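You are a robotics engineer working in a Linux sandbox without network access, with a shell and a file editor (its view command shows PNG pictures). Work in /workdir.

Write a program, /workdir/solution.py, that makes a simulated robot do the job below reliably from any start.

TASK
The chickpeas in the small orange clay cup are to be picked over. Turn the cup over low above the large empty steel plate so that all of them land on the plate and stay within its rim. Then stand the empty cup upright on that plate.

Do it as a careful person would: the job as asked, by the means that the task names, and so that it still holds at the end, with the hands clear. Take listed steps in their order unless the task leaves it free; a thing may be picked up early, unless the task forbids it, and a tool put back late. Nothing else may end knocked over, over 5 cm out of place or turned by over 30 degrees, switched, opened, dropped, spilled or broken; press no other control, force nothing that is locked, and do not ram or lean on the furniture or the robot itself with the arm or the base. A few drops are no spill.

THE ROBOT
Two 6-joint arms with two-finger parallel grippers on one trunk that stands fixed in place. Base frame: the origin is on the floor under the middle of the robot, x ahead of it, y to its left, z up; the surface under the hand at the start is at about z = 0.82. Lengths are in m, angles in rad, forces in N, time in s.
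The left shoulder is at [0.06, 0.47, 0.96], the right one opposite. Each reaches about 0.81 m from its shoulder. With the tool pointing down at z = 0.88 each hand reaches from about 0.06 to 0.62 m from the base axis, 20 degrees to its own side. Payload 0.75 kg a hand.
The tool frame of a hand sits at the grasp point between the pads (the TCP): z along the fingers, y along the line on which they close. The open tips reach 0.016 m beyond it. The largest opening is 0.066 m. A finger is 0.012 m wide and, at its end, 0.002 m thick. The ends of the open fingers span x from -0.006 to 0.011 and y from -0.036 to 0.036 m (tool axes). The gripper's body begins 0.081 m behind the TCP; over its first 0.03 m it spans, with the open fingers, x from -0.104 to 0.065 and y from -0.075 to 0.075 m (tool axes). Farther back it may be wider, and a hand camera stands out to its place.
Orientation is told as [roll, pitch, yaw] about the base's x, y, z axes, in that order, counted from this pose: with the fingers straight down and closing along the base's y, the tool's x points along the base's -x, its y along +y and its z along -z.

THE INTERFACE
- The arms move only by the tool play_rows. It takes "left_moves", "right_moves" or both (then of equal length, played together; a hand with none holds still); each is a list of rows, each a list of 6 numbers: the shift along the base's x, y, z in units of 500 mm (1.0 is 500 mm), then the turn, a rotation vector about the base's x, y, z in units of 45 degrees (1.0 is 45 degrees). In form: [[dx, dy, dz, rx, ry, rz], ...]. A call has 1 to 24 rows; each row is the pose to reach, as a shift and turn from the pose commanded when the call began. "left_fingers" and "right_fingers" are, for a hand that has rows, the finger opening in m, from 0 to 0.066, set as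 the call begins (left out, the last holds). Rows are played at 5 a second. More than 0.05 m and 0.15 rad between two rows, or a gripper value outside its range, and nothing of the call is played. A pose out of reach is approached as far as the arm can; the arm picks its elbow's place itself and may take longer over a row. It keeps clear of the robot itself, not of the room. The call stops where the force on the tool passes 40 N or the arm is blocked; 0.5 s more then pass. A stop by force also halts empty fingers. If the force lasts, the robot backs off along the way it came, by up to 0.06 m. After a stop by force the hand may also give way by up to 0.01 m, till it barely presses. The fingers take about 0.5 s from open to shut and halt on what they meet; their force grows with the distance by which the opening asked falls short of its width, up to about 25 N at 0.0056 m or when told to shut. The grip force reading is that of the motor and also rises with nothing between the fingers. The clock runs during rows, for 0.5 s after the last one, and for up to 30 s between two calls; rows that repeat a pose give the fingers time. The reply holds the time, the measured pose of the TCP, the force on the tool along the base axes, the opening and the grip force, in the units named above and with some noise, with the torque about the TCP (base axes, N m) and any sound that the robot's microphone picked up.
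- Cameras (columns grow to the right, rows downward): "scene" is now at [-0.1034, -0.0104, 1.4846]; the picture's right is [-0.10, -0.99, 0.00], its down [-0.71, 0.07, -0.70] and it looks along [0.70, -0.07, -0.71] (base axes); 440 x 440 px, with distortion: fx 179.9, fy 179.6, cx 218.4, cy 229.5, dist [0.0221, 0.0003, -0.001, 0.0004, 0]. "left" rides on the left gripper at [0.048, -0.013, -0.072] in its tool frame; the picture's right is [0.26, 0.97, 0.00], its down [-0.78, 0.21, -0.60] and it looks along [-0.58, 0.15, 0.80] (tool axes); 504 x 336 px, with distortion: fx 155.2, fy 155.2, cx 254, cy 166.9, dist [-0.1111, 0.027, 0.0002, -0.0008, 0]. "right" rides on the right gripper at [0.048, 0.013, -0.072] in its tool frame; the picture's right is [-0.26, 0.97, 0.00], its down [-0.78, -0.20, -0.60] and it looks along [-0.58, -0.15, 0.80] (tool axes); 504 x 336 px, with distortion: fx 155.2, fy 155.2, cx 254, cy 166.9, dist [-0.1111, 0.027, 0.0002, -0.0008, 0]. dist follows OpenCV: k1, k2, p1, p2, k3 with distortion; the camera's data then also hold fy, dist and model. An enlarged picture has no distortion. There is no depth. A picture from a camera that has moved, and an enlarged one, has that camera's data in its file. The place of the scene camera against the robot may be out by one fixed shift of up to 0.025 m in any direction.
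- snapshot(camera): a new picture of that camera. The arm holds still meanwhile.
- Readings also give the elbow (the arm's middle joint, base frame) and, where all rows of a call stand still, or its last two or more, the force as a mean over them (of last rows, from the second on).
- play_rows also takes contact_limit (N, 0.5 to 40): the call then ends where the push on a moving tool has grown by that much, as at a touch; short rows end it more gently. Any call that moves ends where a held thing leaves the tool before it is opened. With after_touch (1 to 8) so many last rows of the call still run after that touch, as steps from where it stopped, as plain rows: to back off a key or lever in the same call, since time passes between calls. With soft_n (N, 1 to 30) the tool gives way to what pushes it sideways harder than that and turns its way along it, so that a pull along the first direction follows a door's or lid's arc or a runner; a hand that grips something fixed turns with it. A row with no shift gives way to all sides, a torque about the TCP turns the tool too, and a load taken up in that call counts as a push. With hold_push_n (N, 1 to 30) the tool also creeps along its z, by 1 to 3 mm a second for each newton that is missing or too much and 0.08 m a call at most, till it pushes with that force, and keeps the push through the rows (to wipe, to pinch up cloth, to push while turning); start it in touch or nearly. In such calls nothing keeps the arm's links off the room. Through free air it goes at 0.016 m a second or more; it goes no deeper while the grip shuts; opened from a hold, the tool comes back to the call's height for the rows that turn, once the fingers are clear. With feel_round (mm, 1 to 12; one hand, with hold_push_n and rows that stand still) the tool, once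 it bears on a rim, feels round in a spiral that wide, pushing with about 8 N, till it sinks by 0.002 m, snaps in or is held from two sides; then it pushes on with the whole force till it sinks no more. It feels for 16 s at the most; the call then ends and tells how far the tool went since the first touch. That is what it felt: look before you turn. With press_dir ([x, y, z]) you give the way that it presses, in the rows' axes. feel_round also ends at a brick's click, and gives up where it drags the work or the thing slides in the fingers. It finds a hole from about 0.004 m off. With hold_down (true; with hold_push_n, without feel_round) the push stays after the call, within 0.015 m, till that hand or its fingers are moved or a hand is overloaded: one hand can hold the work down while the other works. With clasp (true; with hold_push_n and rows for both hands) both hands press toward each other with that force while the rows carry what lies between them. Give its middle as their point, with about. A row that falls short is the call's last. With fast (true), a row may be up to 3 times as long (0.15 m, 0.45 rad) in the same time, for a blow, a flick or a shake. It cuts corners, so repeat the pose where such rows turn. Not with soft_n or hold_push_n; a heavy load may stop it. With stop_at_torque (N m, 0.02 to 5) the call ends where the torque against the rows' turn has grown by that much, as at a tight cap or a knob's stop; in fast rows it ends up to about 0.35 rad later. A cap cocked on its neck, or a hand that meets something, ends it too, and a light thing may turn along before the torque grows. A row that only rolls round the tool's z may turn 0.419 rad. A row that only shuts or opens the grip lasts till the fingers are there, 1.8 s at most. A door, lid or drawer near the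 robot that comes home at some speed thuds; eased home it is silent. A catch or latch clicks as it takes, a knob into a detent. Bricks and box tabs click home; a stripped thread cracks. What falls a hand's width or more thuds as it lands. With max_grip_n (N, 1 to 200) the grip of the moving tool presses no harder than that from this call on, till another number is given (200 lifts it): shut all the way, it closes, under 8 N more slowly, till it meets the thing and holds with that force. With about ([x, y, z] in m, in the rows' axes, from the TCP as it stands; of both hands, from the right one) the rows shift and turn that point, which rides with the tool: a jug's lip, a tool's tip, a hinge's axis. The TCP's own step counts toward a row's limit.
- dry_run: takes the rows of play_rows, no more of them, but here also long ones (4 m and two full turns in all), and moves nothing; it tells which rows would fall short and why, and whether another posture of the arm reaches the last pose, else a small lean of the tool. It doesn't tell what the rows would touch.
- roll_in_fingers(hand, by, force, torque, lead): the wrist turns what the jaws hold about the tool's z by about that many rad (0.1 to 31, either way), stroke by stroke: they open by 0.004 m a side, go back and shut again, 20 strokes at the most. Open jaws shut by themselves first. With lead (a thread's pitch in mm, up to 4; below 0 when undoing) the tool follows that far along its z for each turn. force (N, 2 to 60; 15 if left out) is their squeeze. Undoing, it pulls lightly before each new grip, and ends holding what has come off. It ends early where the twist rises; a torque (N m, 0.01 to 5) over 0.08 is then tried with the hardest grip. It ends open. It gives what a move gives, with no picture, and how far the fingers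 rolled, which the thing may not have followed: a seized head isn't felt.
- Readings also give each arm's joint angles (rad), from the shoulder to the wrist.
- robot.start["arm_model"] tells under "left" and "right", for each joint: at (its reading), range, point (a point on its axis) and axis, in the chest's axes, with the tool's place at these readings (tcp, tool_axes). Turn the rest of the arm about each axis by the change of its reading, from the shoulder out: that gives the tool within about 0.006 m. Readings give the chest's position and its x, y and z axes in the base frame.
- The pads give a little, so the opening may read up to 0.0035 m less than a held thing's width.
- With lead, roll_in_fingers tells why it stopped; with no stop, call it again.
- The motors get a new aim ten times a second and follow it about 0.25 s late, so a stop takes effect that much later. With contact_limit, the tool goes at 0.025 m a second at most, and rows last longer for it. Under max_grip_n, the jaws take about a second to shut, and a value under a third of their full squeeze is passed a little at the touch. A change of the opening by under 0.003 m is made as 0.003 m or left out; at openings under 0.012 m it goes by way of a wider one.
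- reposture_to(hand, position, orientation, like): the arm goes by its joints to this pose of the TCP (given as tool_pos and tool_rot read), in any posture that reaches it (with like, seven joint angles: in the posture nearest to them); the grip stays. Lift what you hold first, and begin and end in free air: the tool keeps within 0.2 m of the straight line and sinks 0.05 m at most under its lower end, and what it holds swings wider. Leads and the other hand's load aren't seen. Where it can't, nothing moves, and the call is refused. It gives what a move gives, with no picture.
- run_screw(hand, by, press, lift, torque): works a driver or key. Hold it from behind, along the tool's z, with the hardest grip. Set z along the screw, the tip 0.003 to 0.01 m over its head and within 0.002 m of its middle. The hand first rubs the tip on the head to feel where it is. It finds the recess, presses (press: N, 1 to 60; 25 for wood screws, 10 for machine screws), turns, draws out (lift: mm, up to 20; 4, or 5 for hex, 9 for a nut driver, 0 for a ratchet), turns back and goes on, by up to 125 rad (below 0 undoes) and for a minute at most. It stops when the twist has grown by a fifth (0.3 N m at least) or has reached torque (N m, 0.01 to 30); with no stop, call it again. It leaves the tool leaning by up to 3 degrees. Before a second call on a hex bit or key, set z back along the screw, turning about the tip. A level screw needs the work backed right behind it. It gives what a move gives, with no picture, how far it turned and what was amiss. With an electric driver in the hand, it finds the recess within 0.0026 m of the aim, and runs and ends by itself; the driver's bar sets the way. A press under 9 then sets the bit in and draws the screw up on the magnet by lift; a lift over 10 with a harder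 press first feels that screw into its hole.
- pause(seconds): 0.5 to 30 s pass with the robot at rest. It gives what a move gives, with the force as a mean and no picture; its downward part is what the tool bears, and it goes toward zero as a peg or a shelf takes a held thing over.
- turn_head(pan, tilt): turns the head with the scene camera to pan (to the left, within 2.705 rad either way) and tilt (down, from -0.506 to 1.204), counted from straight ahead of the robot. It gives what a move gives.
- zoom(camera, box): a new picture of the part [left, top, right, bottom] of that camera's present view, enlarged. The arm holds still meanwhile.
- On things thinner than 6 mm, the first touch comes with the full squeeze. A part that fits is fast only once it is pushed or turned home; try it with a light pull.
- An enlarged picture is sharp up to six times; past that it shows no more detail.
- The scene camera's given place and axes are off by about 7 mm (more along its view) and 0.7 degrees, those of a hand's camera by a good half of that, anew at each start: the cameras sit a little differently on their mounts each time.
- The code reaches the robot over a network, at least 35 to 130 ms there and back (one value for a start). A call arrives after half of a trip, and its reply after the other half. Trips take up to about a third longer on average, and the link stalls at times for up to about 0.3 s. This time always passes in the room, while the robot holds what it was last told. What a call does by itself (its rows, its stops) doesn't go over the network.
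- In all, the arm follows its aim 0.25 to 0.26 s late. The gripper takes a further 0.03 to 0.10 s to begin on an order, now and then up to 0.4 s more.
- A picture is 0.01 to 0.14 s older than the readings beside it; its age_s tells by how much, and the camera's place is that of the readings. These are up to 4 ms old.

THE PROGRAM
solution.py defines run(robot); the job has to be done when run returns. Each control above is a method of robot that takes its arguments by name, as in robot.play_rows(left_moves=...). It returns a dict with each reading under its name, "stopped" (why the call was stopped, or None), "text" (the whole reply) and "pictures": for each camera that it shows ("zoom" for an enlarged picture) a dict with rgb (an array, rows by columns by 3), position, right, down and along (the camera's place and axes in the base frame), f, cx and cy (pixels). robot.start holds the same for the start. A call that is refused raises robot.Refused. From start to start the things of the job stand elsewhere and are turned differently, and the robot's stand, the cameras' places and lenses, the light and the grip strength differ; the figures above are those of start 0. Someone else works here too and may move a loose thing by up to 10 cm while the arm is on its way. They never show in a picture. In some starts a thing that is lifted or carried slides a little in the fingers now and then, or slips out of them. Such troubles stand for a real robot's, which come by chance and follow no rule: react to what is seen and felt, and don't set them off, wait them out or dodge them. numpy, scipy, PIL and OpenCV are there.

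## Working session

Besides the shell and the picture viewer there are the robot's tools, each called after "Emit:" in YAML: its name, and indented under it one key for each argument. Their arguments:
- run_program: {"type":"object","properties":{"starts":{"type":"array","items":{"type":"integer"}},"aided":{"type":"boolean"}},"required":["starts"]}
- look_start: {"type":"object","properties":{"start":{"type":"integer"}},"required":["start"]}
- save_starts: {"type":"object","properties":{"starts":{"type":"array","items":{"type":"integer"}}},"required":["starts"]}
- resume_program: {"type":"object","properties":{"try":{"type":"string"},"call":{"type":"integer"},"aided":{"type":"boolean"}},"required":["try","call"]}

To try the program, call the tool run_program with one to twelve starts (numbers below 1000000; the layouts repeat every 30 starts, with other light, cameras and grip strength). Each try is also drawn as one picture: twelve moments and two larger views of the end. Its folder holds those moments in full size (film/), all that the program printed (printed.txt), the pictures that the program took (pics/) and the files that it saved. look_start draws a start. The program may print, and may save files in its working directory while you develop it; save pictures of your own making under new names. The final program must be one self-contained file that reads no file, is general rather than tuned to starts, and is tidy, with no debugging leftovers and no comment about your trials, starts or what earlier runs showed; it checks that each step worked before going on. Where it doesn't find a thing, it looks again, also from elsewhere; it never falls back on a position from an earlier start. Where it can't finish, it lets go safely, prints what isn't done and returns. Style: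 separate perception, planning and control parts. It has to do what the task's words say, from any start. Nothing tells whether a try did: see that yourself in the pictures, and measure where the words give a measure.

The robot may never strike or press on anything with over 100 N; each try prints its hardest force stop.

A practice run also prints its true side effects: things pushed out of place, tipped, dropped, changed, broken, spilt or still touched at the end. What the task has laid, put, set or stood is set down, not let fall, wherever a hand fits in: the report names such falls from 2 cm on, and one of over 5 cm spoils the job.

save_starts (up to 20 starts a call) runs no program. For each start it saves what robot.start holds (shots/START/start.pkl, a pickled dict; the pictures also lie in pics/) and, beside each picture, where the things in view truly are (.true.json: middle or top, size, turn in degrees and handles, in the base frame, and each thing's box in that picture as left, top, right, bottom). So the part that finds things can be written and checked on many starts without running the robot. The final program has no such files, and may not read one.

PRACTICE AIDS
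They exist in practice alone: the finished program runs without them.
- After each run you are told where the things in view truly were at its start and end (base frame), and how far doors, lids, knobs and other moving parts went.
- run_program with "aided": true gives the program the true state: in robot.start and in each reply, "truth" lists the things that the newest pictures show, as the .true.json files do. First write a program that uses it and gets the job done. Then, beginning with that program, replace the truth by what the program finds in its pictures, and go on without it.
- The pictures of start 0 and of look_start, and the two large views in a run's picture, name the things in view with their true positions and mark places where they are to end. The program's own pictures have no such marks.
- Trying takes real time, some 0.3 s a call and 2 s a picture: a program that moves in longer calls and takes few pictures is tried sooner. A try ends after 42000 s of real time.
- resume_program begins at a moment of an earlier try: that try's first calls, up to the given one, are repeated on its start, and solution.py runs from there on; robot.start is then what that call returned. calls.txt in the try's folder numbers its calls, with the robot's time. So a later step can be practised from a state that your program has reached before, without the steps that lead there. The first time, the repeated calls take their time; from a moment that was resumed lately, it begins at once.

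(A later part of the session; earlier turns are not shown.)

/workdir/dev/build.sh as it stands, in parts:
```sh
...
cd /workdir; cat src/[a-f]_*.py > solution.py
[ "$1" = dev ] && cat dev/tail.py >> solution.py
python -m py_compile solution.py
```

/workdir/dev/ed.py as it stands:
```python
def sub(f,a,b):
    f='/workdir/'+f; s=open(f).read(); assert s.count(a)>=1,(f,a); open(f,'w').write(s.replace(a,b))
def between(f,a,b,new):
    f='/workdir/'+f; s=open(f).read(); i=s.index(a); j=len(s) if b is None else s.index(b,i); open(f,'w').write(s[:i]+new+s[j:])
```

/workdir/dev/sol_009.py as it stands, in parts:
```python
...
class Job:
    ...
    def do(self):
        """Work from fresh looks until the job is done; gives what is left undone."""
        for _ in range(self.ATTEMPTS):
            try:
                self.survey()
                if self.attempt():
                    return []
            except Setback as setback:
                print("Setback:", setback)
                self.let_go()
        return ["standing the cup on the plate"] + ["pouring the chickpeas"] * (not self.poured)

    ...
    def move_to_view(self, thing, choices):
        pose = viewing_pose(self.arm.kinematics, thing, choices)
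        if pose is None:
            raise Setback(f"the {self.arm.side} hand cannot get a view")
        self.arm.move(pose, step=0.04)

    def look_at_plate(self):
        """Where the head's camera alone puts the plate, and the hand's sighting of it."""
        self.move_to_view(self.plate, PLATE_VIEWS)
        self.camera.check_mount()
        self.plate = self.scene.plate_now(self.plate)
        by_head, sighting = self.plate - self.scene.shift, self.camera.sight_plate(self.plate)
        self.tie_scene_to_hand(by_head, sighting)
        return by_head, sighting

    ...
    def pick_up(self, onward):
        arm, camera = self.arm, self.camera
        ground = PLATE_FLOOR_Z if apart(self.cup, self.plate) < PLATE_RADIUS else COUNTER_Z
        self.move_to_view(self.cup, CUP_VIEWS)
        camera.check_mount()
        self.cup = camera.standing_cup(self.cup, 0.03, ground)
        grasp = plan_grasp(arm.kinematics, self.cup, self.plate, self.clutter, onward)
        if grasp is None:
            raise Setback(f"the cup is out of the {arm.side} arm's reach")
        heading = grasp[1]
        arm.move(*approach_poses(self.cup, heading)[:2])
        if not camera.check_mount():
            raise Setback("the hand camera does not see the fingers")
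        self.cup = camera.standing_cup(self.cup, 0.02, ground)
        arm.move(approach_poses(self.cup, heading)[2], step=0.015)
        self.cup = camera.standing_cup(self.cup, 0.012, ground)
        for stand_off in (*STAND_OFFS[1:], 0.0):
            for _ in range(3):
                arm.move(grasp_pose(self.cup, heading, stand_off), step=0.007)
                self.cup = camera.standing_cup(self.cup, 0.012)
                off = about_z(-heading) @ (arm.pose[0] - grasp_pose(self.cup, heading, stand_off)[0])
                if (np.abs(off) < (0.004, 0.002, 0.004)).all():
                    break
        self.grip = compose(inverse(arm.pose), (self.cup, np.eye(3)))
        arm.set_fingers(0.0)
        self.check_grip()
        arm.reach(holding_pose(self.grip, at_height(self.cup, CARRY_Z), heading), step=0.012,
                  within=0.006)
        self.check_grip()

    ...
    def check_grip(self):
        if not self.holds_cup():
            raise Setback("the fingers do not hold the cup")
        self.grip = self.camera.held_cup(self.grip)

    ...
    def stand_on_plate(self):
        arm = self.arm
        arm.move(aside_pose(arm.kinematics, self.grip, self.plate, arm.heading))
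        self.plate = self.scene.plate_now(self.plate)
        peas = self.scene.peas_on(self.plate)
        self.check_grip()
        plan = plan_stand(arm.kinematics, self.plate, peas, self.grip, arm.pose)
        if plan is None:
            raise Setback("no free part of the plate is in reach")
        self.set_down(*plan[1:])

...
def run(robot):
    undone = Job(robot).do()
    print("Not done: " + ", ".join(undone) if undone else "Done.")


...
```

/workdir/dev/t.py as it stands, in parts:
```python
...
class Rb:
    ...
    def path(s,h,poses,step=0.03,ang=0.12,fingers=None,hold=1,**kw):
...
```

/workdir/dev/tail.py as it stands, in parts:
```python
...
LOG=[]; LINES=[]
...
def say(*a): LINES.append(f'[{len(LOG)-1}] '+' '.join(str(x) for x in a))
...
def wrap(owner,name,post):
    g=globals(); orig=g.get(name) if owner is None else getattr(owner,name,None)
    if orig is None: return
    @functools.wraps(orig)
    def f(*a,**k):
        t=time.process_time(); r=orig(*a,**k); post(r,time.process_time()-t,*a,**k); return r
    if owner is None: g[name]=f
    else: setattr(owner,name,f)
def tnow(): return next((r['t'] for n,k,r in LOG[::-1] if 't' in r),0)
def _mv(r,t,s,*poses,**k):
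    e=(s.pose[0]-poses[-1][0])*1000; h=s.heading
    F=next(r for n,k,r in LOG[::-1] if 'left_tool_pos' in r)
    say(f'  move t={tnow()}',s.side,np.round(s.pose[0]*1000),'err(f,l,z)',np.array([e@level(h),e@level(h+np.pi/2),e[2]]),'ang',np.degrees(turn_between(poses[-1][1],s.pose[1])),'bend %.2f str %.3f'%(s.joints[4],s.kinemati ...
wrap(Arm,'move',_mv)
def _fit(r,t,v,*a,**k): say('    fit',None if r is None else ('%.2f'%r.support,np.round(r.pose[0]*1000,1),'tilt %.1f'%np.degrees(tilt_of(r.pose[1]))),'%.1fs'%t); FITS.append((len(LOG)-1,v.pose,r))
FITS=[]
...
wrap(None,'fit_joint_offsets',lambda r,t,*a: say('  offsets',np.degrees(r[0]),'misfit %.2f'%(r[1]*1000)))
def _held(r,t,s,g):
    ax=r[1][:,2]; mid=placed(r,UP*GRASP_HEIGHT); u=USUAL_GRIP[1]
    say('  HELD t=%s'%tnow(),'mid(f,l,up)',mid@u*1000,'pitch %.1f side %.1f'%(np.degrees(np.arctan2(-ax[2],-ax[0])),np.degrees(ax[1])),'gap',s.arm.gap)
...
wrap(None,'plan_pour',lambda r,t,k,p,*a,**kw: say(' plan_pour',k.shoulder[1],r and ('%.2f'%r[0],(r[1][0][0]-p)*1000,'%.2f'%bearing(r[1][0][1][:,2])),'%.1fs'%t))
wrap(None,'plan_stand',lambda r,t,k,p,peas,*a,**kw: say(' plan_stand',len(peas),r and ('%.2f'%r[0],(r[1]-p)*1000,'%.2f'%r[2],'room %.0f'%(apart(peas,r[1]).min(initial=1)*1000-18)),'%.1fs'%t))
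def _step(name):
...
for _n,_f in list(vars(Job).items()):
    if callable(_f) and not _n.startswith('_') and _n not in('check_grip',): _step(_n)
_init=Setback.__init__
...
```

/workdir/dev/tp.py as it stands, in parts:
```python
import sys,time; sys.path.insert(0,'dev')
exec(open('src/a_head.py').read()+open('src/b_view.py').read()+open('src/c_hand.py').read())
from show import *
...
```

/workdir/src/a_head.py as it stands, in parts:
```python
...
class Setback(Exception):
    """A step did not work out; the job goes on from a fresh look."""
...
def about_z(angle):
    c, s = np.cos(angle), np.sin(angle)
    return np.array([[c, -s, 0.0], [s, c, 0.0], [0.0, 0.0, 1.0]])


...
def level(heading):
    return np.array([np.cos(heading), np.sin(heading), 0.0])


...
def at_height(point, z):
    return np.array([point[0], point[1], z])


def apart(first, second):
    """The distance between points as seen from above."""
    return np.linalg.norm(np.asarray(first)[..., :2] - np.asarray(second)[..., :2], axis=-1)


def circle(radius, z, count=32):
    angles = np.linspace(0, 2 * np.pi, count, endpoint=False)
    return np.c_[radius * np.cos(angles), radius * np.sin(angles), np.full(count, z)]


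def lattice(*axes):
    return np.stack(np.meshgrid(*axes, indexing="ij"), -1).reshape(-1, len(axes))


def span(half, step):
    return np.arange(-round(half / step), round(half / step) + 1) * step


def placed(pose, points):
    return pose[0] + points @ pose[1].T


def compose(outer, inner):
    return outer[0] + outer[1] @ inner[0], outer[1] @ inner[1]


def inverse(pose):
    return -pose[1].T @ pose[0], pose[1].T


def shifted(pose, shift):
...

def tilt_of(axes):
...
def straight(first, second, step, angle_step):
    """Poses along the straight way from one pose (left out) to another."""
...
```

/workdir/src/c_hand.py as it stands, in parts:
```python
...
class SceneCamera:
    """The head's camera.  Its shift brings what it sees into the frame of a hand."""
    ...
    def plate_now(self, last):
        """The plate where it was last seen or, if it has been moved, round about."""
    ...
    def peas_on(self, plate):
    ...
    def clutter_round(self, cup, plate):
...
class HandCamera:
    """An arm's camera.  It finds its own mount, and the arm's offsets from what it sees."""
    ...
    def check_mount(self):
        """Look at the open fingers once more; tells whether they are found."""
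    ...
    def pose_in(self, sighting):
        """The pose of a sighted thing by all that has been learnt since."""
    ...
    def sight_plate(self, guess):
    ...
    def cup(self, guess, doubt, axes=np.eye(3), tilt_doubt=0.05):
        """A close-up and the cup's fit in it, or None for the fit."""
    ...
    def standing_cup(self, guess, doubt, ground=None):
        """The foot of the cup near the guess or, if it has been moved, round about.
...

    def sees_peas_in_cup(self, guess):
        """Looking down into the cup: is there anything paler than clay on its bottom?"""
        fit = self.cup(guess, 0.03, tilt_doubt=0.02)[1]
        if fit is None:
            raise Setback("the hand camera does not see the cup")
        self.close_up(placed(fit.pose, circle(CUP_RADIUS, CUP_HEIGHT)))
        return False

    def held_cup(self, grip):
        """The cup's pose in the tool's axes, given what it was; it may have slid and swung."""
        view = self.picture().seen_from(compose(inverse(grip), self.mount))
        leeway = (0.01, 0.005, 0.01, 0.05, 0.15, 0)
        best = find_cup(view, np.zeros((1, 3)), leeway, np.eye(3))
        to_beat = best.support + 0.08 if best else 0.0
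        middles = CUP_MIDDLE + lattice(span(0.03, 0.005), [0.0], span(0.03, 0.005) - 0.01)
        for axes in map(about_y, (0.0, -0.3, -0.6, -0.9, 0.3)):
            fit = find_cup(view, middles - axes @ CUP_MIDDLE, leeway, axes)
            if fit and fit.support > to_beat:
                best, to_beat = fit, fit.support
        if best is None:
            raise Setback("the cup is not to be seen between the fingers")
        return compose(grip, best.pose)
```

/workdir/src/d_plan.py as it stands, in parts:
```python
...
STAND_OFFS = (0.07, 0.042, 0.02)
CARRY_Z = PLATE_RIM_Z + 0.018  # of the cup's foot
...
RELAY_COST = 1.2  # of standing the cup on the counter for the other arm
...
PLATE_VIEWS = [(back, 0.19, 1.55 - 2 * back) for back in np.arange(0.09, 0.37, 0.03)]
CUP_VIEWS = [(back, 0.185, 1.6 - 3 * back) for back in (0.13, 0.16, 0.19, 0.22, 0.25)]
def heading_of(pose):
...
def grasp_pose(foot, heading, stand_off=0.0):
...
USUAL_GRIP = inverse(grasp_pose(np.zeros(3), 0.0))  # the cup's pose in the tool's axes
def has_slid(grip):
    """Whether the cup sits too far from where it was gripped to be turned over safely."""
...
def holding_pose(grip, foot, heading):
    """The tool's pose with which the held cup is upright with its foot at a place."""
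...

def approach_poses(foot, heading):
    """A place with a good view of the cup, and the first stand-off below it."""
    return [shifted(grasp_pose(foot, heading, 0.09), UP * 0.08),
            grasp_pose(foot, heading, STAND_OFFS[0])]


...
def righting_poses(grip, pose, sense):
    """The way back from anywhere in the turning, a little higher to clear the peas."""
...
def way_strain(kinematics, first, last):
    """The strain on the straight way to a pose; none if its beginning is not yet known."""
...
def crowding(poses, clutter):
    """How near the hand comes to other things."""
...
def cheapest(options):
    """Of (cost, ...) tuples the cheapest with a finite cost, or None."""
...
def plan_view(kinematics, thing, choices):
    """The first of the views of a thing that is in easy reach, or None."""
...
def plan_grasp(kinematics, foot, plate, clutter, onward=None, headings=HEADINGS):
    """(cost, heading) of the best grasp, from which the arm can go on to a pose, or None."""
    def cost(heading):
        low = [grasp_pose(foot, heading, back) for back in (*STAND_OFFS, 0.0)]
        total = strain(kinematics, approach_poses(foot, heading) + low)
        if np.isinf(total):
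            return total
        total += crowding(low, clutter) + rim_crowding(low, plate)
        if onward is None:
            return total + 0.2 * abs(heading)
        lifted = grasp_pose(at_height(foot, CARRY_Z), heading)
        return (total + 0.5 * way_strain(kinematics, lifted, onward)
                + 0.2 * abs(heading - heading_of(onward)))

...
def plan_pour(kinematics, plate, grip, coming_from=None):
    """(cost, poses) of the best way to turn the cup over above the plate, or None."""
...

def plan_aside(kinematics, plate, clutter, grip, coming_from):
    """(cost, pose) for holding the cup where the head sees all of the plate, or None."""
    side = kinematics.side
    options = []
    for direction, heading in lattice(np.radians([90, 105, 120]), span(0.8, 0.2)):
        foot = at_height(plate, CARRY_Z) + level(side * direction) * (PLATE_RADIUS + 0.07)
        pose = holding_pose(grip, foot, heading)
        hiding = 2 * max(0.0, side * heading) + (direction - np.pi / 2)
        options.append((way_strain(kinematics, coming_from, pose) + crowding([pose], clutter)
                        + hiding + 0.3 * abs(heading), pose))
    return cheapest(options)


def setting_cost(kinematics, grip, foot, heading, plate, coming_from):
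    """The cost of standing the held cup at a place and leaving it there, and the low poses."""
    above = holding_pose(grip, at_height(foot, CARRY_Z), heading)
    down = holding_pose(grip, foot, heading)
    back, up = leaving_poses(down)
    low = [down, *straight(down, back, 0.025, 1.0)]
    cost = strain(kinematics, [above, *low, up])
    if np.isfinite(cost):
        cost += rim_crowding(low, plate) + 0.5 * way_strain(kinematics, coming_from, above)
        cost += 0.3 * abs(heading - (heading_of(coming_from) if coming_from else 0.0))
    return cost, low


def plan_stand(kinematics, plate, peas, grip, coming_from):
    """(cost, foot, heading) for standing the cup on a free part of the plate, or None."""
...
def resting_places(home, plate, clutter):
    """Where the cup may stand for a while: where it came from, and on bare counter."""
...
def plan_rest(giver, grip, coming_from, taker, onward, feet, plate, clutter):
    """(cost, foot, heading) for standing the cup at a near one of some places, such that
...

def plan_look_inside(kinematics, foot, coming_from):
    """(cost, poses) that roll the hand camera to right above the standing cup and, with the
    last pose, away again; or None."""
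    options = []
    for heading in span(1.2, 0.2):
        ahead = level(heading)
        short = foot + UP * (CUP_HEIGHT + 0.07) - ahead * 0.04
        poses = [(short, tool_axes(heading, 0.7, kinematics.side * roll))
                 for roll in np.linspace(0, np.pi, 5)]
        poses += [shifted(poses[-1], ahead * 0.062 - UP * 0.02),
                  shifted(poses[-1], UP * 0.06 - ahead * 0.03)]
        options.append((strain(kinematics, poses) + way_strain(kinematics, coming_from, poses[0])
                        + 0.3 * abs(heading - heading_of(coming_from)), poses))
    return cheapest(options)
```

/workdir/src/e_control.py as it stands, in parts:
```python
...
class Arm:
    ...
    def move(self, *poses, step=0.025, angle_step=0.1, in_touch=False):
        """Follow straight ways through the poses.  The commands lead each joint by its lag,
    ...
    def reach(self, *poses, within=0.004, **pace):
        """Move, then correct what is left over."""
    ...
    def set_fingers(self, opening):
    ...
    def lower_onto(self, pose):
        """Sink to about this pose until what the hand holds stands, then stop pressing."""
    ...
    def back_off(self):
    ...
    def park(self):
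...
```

```bash
cd /workdir && cat > /tmp/e2.py <<'E'
import sys; sys.path.insert(0,'/workdir/dev')
from ed import *
between('src/d_plan.py','def plan_look_inside(','def plan_look_inside(','''def plan_route(holder, other, grip, pose, feet, plate, clutter):
    """(cost, next pose, rest) for an arm that holds the cup at a pose, or None.  It pours
    itself, or else rest is the foot and heading at which it leaves the cup for the other arm."""
    own, theirs = plan_pour(holder, plate, grip, pose), plan_pour(other, plate, USUAL_GRIP)
    options = [own and (own[0], own[1][0], None)]
    if theirs and (not own or own[0] > theirs[0] + RELAY_COST):
        rest = plan_rest(holder, grip, pose, other, theirs[1][0], feet, plate, clutter)
        options.append(rest and (theirs[0] + RELAY_COST + rest[0],
                                 carrying_pose(grip, *rest[1:]), rest[1:]))
    return cheapest(options)


def plan_start(kinematics, other, cup, plate, clutter):
    """(cost, pose to go on to) if this arm picks the cup up, or None."""
    grasp = plan_grasp(kinematics, cup, plate, clutter)
    route = grasp and plan_route(kinematics, other, USUAL_GRIP,
                                 carrying_pose(USUAL_GRIP, cup, grasp[1]),
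                                 resting_places(cup, plate, clutter), plate, clutter)
    return route and (grasp[0] + route[0], route[1])


''')
between('src/d_plan.py','def approach_poses(','def approach_poses(','''def carrying_pose(grip, foot, heading):
    return holding_pose(grip, at_height(foot, CARRY_Z), heading)


''')
sub('src/d_plan.py','lifted = grasp_pose(at_height(foot, CARRY_Z), heading)','lifted = carrying_pose(USUAL_GRIP, foot, heading)')
sub('src/d_plan.py','above = holding_pose(grip, at_height(foot, CARRY_Z), heading)','above = carrying_pose(grip, foot, heading)')
between('src/d_plan.py','def plan_aside(','def setting_cost(','''def plan_aside(kinematics, plate, clutter, grip, coming_from):
    """(cost, foot, heading) for holding the cup where the head sees all the plate, or None."""
    options = []
    for direction, heading in lattice(np.radians([90, 105, 120]), span(0.8, 0.2)):
        foot = plate + level(kinematics.side * direction) * (PLATE_RADIUS + 0.07)
        pose = carrying_pose(grip, foot, heading)
        hiding = 2 * max(0.0, kinematics.side * heading) + (direction - np.pi / 2)
        options.append((way_strain(kinematics, coming_from, pose) + crowding([pose], clutter)
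                        + hiding + 0.3 * abs(heading), foot, heading))
    return cheapest(options)


''')
E
python /tmp/e2.py
cat > src/f_job.py <<'E'
# ----------------------------------------------------------------------- the job

def needed(plan, lack):
    """What a plan holds after its cost."""
    if plan is None:
        raise Setback(lack)
    return plan[1:]


class Job:
    ATTEMPTS = 10
    MOST_TURNS = 2

    def __init__(self, robot):
        self.troubles = (Setback, robot.Refused)
        self.scene = SceneCamera(robot)
        self.arms = [Arm(robot, side) for side in ("right", "left")]
        self.cameras = {arm: HandCamera(robot, arm) for arm in self.arms}
        self.arm = self.arms[0]  # the one at work
        self.plate = self.cup = None  # the middle of the rim, and where the foot last stood
        self.clutter = None
        self.grip = None  # the cup's pose in the tool's axes while it is held
        self.turns = 0
        self.poured = self.landed = self.stood = False

    @property
    def camera(self):
        return self.cameras[self.arm]

    @property
    def held(self):
        return compose(self.arm.pose, self.grip)

    def other(self, arm):
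        return next(each for each in self.arms if each is not arm)

    def do(self):
        """Work from fresh looks until the job is done; gives what is left undone."""
        for _ in range(self.ATTEMPTS):
            try:
                self.free_hand()
                self.survey()
                if self.poured and self.stood:
                    break
                self.attempt()
            except self.troubles as trouble:
                print("Setback:", trouble)
        else:
            self.give_up()
        steps = {"pouring all the chickpeas onto the plate": self.poured and self.landed,
                 "standing the empty cup on the plate": self.poured and self.stood}
        return [step for step, done in steps.items() if not done]

    def attempt(self):
        starts = {arm: plan_start(arm.kinematics, self.other(arm).kinematics, self.cup,
                                  self.plate, self.clutter) for arm in self.arms}
        onward, self.arm = needed(cheapest(plan and (*plan, arm) for arm, plan in starts.items()),
                                  "the arms cannot bring the cup to the plate")
        by_head, sighting = self.look_at_plate()
        self.cup = self.cup + self.tie_scene_to_hand(by_head, sighting)
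        self.pick_up(onward)
        self.tie_scene_to_hand(by_head, sighting)
        route = plan_route(self.arm.kinematics, self.other(self.arm).kinematics, self.grip,
                           self.arm.pose, resting_places(self.cup, self.plate, self.clutter),
                           self.plate, self.clutter)
        _, rest = needed(route, "the cup cannot be brought on to the plate")
        if rest:
            self.carry(*rest, firmly=True)
            self.set_down(*rest)
            return
        if not self.poured:
            self.pour()
        self.stand_on_plate()
        self.look_inside()

    # Looking

    def survey(self):
        for arm in self.arms:
            arm.park()
        self.plate, self.cup = self.scene.survey()
        self.clutter = self.scene.clutter_round(self.cup, self.plate)
        self.stood = self.stood and apart(self.cup, self.plate) < PLATE_FLOOR_RADIUS

    def move_to_view(self, thing, choices):
        pose = plan_view(self.arm.kinematics, thing, choices)
        if pose is None:
            raise Setback(f"the {self.arm.side} hand cannot get a view")
        self.arm.move(pose, step=0.04)
        self.camera.check_mount()

    def look_at_plate(self):
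        """Where the head's camera alone puts the plate, and the hand's sighting of it."""
        self.move_to_view(self.plate, PLATE_VIEWS)
        self.plate = self.scene.plate_now(self.plate)
        return self.plate - self.scene.shift, self.camera.sight_plate(self.plate)

    def tie_scene_to_hand(self, by_head, sighting):
        """Shift all that the head sees so that it agrees with the hand; gives that shift."""
        shift = at_height(self.camera.pose_in(sighting)[0] - by_head - self.scene.shift, 0.0)
        self.scene.shift += shift
        self.clutter.shift += shift
        self.plate = self.plate + shift
        return shift

    def plate_has_moved(self):
        last, self.plate = self.plate, self.scene.plate_now(self.plate)
        return apart(last, self.plate) > 0.01

    def track_cup(self, doubt, ground=None):
        last, self.cup = self.cup, self.camera.standing_cup(self.cup, doubt, ground)
        if apart(last, self.cup) > doubt + 0.01:
            raise Setback("the cup is no longer where it was")

    def holds_cup(self):
        return self.grip is not None and 0.02 < self.arm.gap < 0.064

    def check_grip(self, firmly=False):
        """Find the cup in the hand; if it is to be held firmly, it must not have slid."""
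        if not self.holds_cup():
            raise Setback("the fingers do not hold the cup")
        self.grip = self.camera.held_cup(self.grip)
        if firmly and has_slid(self.grip):
            raise Setback("the cup has slid in the fingers")

    # Handling the cup

    def pick_up(self, onward):
        arm = self.arm
        ground = PLATE_FLOOR_Z if apart(self.cup, self.plate) < PLATE_RADIUS else COUNTER_Z
        self.move_to_view(self.cup, CUP_VIEWS)
        self.cup = self.camera.standing_cup(self.cup, 0.03, ground)
        heading, = needed(plan_grasp(arm.kinematics, self.cup, self.plate, self.clutter, onward),
                          f"the cup is out of the {arm.side} arm's reach")
        arm.move(approach_poses(self.cup, heading)[0])
        if not self.camera.check_mount():
            raise Setback("the hand camera does not see the fingers")
        self.track_cup(0.025, ground)
        arm.move(approach_poses(self.cup, heading)[1], step=0.015)
        self.track_cup(0.012, ground)
        for stand_off in (*STAND_OFFS[1:], 0.0):
            for _ in range(3):
                arm.move(grasp_pose(self.cup, heading, stand_off), step=0.007)
                self.track_cup(0.012)
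                off = arm.pose[0] - grasp_pose(self.cup, heading, stand_off)[0]
                if (np.abs(off @ about_z(heading)) < (0.004, 0.002, 0.004)).all():
                    break
        self.grip, self.stood = compose(inverse(arm.pose), (self.cup, about_z(heading))), False
        arm.set_fingers(0.0)
        self.check_grip(firmly=True)
        self.hold_up()
        self.check_grip(firmly=True)

    def hold_up(self):
        """Bring the cup upright to the carrying height, where it is."""
        self.arm.reach(carrying_pose(self.grip, self.held[0], heading_of(self.arm.pose)),
                       step=0.012, within=0.006)

    def carry(self, foot, heading, firmly=False):
        """Take the cup to above a place in short legs, and look at it after each."""
        for _ in range(12):
            if self.held[0][2] < CARRY_Z - 0.009:
                self.hold_up()
            legs = straight(self.arm.pose, carrying_pose(self.grip, foot, heading), 0.1, 0.6)
            self.arm.move(legs[0], step=0.018)
            self.check_grip(firmly)
            if len(legs) == 1:
                return
        raise Setback("the cup does not get to its place")

    def bring_over_plate(self):
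        """Carry the cup to where the turning begins; gives the turning's poses."""
        self.plate = self.scene.plate_now(self.plate)
        for _ in range(4):
            poses, = needed(plan_pour(self.arm.kinematics, self.plate, self.grip, self.arm.pose),
                            f"the plate is out of the {self.arm.side} arm's reach")
            self.carry(compose(poses[0], self.grip)[0], heading_of(poses[0]), firmly=True)
            if not self.plate_has_moved():
                return poses
        raise Setback("the plate does not stay in place")

    def pour(self):
        poses = self.bring_over_plate()
        self.arm.reach(*poses[:7])
        self.check_grip(firmly=True)
        if self.plate_has_moved():
            raise Setback("the plate is no longer under the cup")
        self.arm.move(*poses[7:13], angle_step=0.07)
        self.arm.move(*poses[13:], angle_step=0.07)
        self.turns += 1
        self.poured = True
        self.check_grip()
        if tilt_of(self.held[1]) < np.radians(115) and self.turns < self.MOST_TURNS:
            self.poured = False
            raise Setback("the cup has not turned over far enough")
        self.turn_back()

    def turn_back(self):
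        self.arm.move(*righting_poses(self.grip, self.arm.pose, self.arm.kinematics.side))
        self.check_grip()

    def stand_on_plate(self):
        kinematics = self.arm.kinematics
        aside = plan_aside(kinematics, self.plate, self.clutter, self.grip, self.arm.pose)
        if aside:
            self.carry(*aside[1:])
        self.plate = self.scene.plate_now(self.plate)
        peas = self.scene.peas_on(self.plate)
        self.landed = len(peas) > 50
        foot, heading = needed(plan_stand(kinematics, self.plate, peas, self.grip, self.arm.pose),
                               "no free part of the plate is in reach")
        self.carry(foot, heading)
        if self.plate_has_moved():
            raise Setback("the plate is no longer under the cup")
        self.set_down(foot, heading)
        self.stood = self.camera.sees_upright_cup(self.cup)

    def set_down(self, foot, heading):
        """From above a place: stand the cup there, let it go and draw back."""
        self.arm.reach(holding_pose(self.grip, foot + UP * 0.014, heading), step=0.01)
        self.check_grip()
        self.arm.lower_onto(holding_pose(self.grip, foot, heading))
        self.check_grip()
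        if tilt_of(self.held[1]) > np.radians(12):
            raise Setback("the cup does not stand straight")
        self.release()

    def release(self):
        self.cup = self.held[0]
        self.arm.set_fingers(OPEN)
        self.grip = None
        self.arm.back_off()

    def look_inside(self):
        """Make sure that no chickpea has stayed in the standing cup."""
        poses, = needed(plan_look_inside(self.arm.kinematics, self.cup, self.arm.pose),
                        "the hand cannot look into the cup")
        self.arm.move(*poses[:-1], angle_step=0.13)
        try:
            if self.camera.sees_peas_in_cup(self.cup):
                self.poured = self.turns >= self.MOST_TURNS
                self.landed = False
        finally:
            self.arm.move(poses[-1])

    # After a setback

    def free_hand(self):
        """Get the hand empty and clear, whatever it was doing."""
        arm = self.arm
        if self.holds_cup():
            self.put_down()
        self.grip = None
        if arm.gap < 0.064:
            arm.move(shifted(arm.pose, UP * 0.04))
            arm.set_fingers(OPEN)
        if arm.pose[0][2] < COUNTER_Z + 0.09:
            arm.back_off()

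    def put_down(self):
        """Stand the held cup on the plate if it is empty, else at the nearest place."""
        arm = self.arm
        self.check_grip()
        if abs(arm.pose[1][2, 1]) > 0.2 or arm.pose[1][2, 0] > 0:  # the hand is rolled
            self.turn_back()
        if self.held[0][2] < PLATE_FLOOR_Z + 0.003 and tilt_of(self.held[1]) < np.radians(12):
            return self.release()
        self.plate = self.scene.plate_now(self.plate)
        if self.poured and plan_pour(arm.kinematics, self.plate, USUAL_GRIP):
            return self.stand_on_plate()
        feet = resting_places(self.cup, self.plate, self.clutter)
        if not self.turns:
            feet += list(at_height(self.plate, PLATE_FLOOR_Z) + circle(0.04, 0.0, 6))
        rest = needed(plan_rest(arm.kinematics, self.grip, arm.pose, arm.kinematics, None, feet,
                                self.plate, self.clutter), "there is no place to put the cup down")
        self.carry(*rest)
        self.set_down(*rest)

    def give_up(self):
        """Leave the cup standing, if need be where it last stood, and the hands clear."""
        def take_back():
            if self.holds_cup():
                heading = heading_of(self.arm.pose)
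                self.turn_back()
                self.arm.move(carrying_pose(self.grip, self.cup, heading))
                self.arm.lower_onto(holding_pose(self.grip, self.cup, heading))
                self.release()

        for step in (self.free_hand, take_back, self.arm.park):
            try:
                if step != self.arm.park or not self.holds_cup():
                    step()
            except self.troubles as trouble:
                print("Setback:", trouble)


def run(robot):
    undone = Job(robot).do()
    print("Not done: " + ", ".join(undone) + "." if undone else "Done.")
E
cat > /tmp/e3.py <<'E'
import sys; sys.path.insert(0,'/workdir/dev')
from ed import *
between('src/c_hand.py','    def sees_peas_in_cup(','    def sees_peas_in_cup(','''    def sees_upright_cup(self, guess):
        fit = self.cup(guess, 0.02, tilt_doubt=0.15)[1]
        return fit is not None and tilt_of(fit.pose[1]) < np.radians(8)

''')
sub('dev/tail.py',"h=s.heading","h=heading_of(s.pose)")
sub('dev/tail.py',"'lag2',s.lag[:,1]*1000","'lag2',s.learnt_lag[:,1]*1000")
sub('dev/tail.py',"_n not in('check_grip',)","_n not in('check_grip','holds_cup','other','track_cup','move_to_view','tie_scene_to_hand')")
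sub('dev/tail.py',"def _fit(r,t,v,*a,**k): say(","QUIET=[0]\ndef _fit(r,t,v,*a,**k):\n    if QUIET[0]: QUIET.append(r); return\n    say(")
between('dev/tail.py',"def _held(","wrap(None,'plan_stand'",'''def _quiet(owner,name):
    g=globals(); orig=g[name] if owner is None else getattr(owner,name)
    def f(*a,**k):
        was=QUIET[0]; QUIET[0]=1
        try: return orig(*a,**k)
        finally: QUIET[0]=was
    if owner is None: g[name]=f
    else: setattr(owner,name,f)
def _held(r,t,s,g):
    ax=r[1][:,2]; u=USUAL_GRIP[1]; mid=placed(r,CUP_MIDDLE)-placed(USUAL_GRIP,CUP_MIDDLE); fits=QUIET[1:]; del QUIET[1:]
    best=[f for f in fits if f and np.allclose(compose(g,f.pose)[0],r[0])][0]; FITS.append((len(LOG)-1,None,best))
    say('  HELD t=%s'%tnow(),'mid(f,l,up)',mid@u*1000,'pitch %.1f side %.1f'%(np.degrees(np.arctan2(-ax[2],-ax[0])),np.degrees(ax[1])),'gap',s.arm.gap,'sup',[f and round(f.support,2) for f in fits],'tilt %.0f'%np.degrees(tilt_of(s.arm.pose[1]@r[1])),'%.1fs'%t)
_quiet(HandCamera,'held_cup'); wrap(HandCamera,'held_cup',_held)
def _loud(name,text): wrap(None,name,lambda r,t,k,*a,**kw: QUIET[0] or say(' '+name,k.side,r and text(r,*a),'%.1fs'%t))
_quiet(None,'plan_rest'); _quiet(None,'plan_route'); _quiet(None,'plan_start')
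_loud('plan_grasp',lambda r,*a: np.round(r[:2],2).tolist())
_loud('plan_pour',lambda r,p,*a: ('%.2f'%r[0],(r[1][0][0]-p)*1000,'%.2f'%heading_of(r[1][0])))
_loud('plan_start',lambda r,*a: ('%.2f'%r[0],r[1][0]*1000))
_loud('plan_route',lambda r,*a: ('%.2f'%r[0],r[1][0]*1000,r[2] and 'RELAY %.1f'%r[2][1]))
for _n in('plan_rest','plan_aside'): _loud(_n,lambda r,*a: ('%.2f'%r[0],r[1]*1000,'%.1f'%r[2]))
_loud('plan_look_inside',lambda r,*a: '%.2f'%r[0])
''')
E
python /tmp/e3.py; dev/build.sh dev
```

```text
(no output)
```

Emit:
run_program:
  starts: [30,37,49]

```text
start 30: the program ran to its end; ended at 129 s after 95 calls; force stops 0; side effects: none; picture: runs/019_start30/film.png
truly, at the start (base frame, m): clay cup middle [0.561, -0.253, 0.855], turned -98.0 degrees; thali plate middle [0.408, 0.052, 0.833], turned 87.0 degrees; dough ball middle [0.45, -0.7, 0.839]; dough ball middle [0.45, -0.64, 0.839]; thali plate middle [0.45, -0.67, 0.833], turned -180.0 degrees; lime half middle [0.43, -0.87, 0.83], turned 180.0 degrees; lime half middle [0.43, -0.925, 0.83], turned 180.0 degrees; hand mill crank middle [0.64, 0.216, 0.898], turned to -0.0 degrees (shut 0.0, open 360.0)
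truly, at the end (base frame, m): clay cup middle [0.457, 0.018, 0.859], turned -49.0 degrees; thali plate middle [0.408, 0.052, 0.833], turned 87.0 degrees; puri press lid middle [0.551, -0.39, 0.857], turned to -0.0 degrees (shut 0.0, open 105.0); dough ball middle [0.45, -0.64, 0.839]; thali plate middle [0.45, -0.67, 0.833], turned -180.0 degrees; dough ball middle [0.45, -0.7, 0.839]
truly, parts that move: hand mill crank turns from 0 (shut) to 360 (open) degrees: -0 at the start, -0 to -0 on the way, -0 at the end; puri press lid turns from 0 (shut) to 105 (open) degrees: -0 at the start, -0 to -0 on the way, -0 at the end; churn paddle turns from 0 (shut) to 360 (open) degrees: -0 at the start, -0 to -0 on the way, -0 at the end; churn crank turns from 0 (shut) to 360 (open) degrees: -0 at the start, -0 to -0 on the way, -0 at the end; churn head slides from 0 (shut) to 140 (open) mm: -0 at the start, -0 to -0 on the way, -0 at the end; utensil drawer slides from 0 (shut) to 336 (open) mm: 0 at the start, 0 to 0 on the way, 0 at the end; masala drawer slides from 0 (shut) to 336 (open) mm: 0 at the start, 0 to 0 on the way, 0 at the end
Done.

start 37: the program ran to its end; ended at 245 s after 189 calls; force stops 0; side effects: none; picture: runs/019_start37/film.png
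truly, at the start (base frame, m): clay cup middle [0.413, -0.181, 0.855], turned -95.0 degrees; thali plate middle [0.408, 0.293, 0.833], turned 2.0 degrees; hand mill crank middle [0.64, 0.316, 0.898], turned to -0.0 degrees (shut 0.0, open 360.0); puri press lid middle [0.551, -0.29, 0.857], turned to -0.0 degrees (shut 0.0, open 105.0)
truly, at the end (base frame, m): clay cup middle [0.455, 0.316, 0.859], turned -124.0 degrees; thali plate middle [0.408, 0.293, 0.833], turned 2.0 degrees; dough ball middle [0.45, -0.54, 0.839]; thali plate middle [0.45, -0.57, 0.833], turned 180.0 degrees; dough ball middle [0.45, -0.6, 0.839]; puri press lid middle [0.551, -0.29, 0.857], turned to -0.0 degrees (shut 0.0, open 105.0); hand mill crank middle [0.64, 0.316, 0.898], turned to -0.0 degrees (shut 0.0, open 360.0)
truly, parts that move: hand mill crank turns from 0 (shut) to 360 (open) degrees: -0 at the start, -0 to -0 on the way, -0 at the end; puri press lid turns from 0 (shut) to 105 (open) degrees: -0 at the start, -0 to -0 on the way, -0 at the end; utensil drawer slides from 0 (shut) to 336 (open) mm: 0 at the start, 0 to 0 on the way, 0 at the end; churn paddle turns from 0 (shut) to 360 (open) degrees: -0 at the start, -0 to -0 on the way, -0 at the end; churn crank turns from 0 (shut) to 360 (open) degrees: -0 at the start, -0 to -0 on the way, -0 at the end; churn head slides from 0 (shut) to 140 (open) mm: -0 at the start, -0 to -0 on the way, -0 at the end; masala drawer slides from 0 (shut) to 336 (open) mm: 0 at the start, 0 to 0 on the way, 0 at the end
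Setback: the cup has slid in the fingers
Done.

start 49: the program ran to its end; ended at 121 s after 95 calls; force stops 0; side effects: none; picture: runs/019_start49/film.png
truly, at the start (base frame, m): clay cup middle [0.431, -0.129, 0.855], turned -6.0 degrees; thali plate middle [0.427, 0.16, 0.833], turned -17.0 degrees; puri press lid middle [0.551, -0.29, 0.857], turned to -0.0 degrees (shut 0.0, open 105.0); churn crank middle [0.73, -0.004, 1.022], turned to -0.0 degrees (shut 0.0, open 360.0); utensil drawer middle [0.493, -0.15, 0.679], slid to 0.0 (shut 0.0, open 0.336)
truly, at the end (base frame, m): clay cup middle [0.476, 0.177, 0.859], turned 50.0 degrees; thali plate middle [0.427, 0.16, 0.833], turned -17.0 degrees; dough ball middle [0.45, -0.54, 0.839]; thali plate middle [0.45, -0.57, 0.833], turned -180.0 degrees; dough ball middle [0.45, -0.6, 0.839]; puri press lid middle [0.551, -0.29, 0.857], turned to -0.0 degrees (shut 0.0, open 105.0); hand mill crank middle [0.64, 0.316, 0.898], turned to -0.0 degrees (shut 0.0, open 360.0)
truly, parts that move: puri press lid turns from 0 (shut) to 105 (open) degrees: -0 at the start, -0 to -0 on the way, -0 at the end; churn crank turns from 0 (shut) to 360 (open) degrees: -0 at the start, -0 to -0 on the way, -0 at the end; utensil drawer slides from 0 (shut) to 336 (open) mm: 0 at the start, 0 to 0 on the way, 0 at the end; hand mill crank turns from 0 (shut) to 360 (open) degrees: -0 at the start, -0 to -0 on the way, -0 at the end; churn paddle turns from 0 (shut) to 360 (open) degrees: -0 at the start, -0 to -0 on the way, -0 at the end; masala drawer slides from 0 (shut) to 336 (open) mm: 0 at the start, 0 to 0 on the way, 0 at the end; churn head slides from 0 (shut) to 140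 (open) mm: -0 at the start, -0 to -0 on the way, -0 at the end
Done.
```

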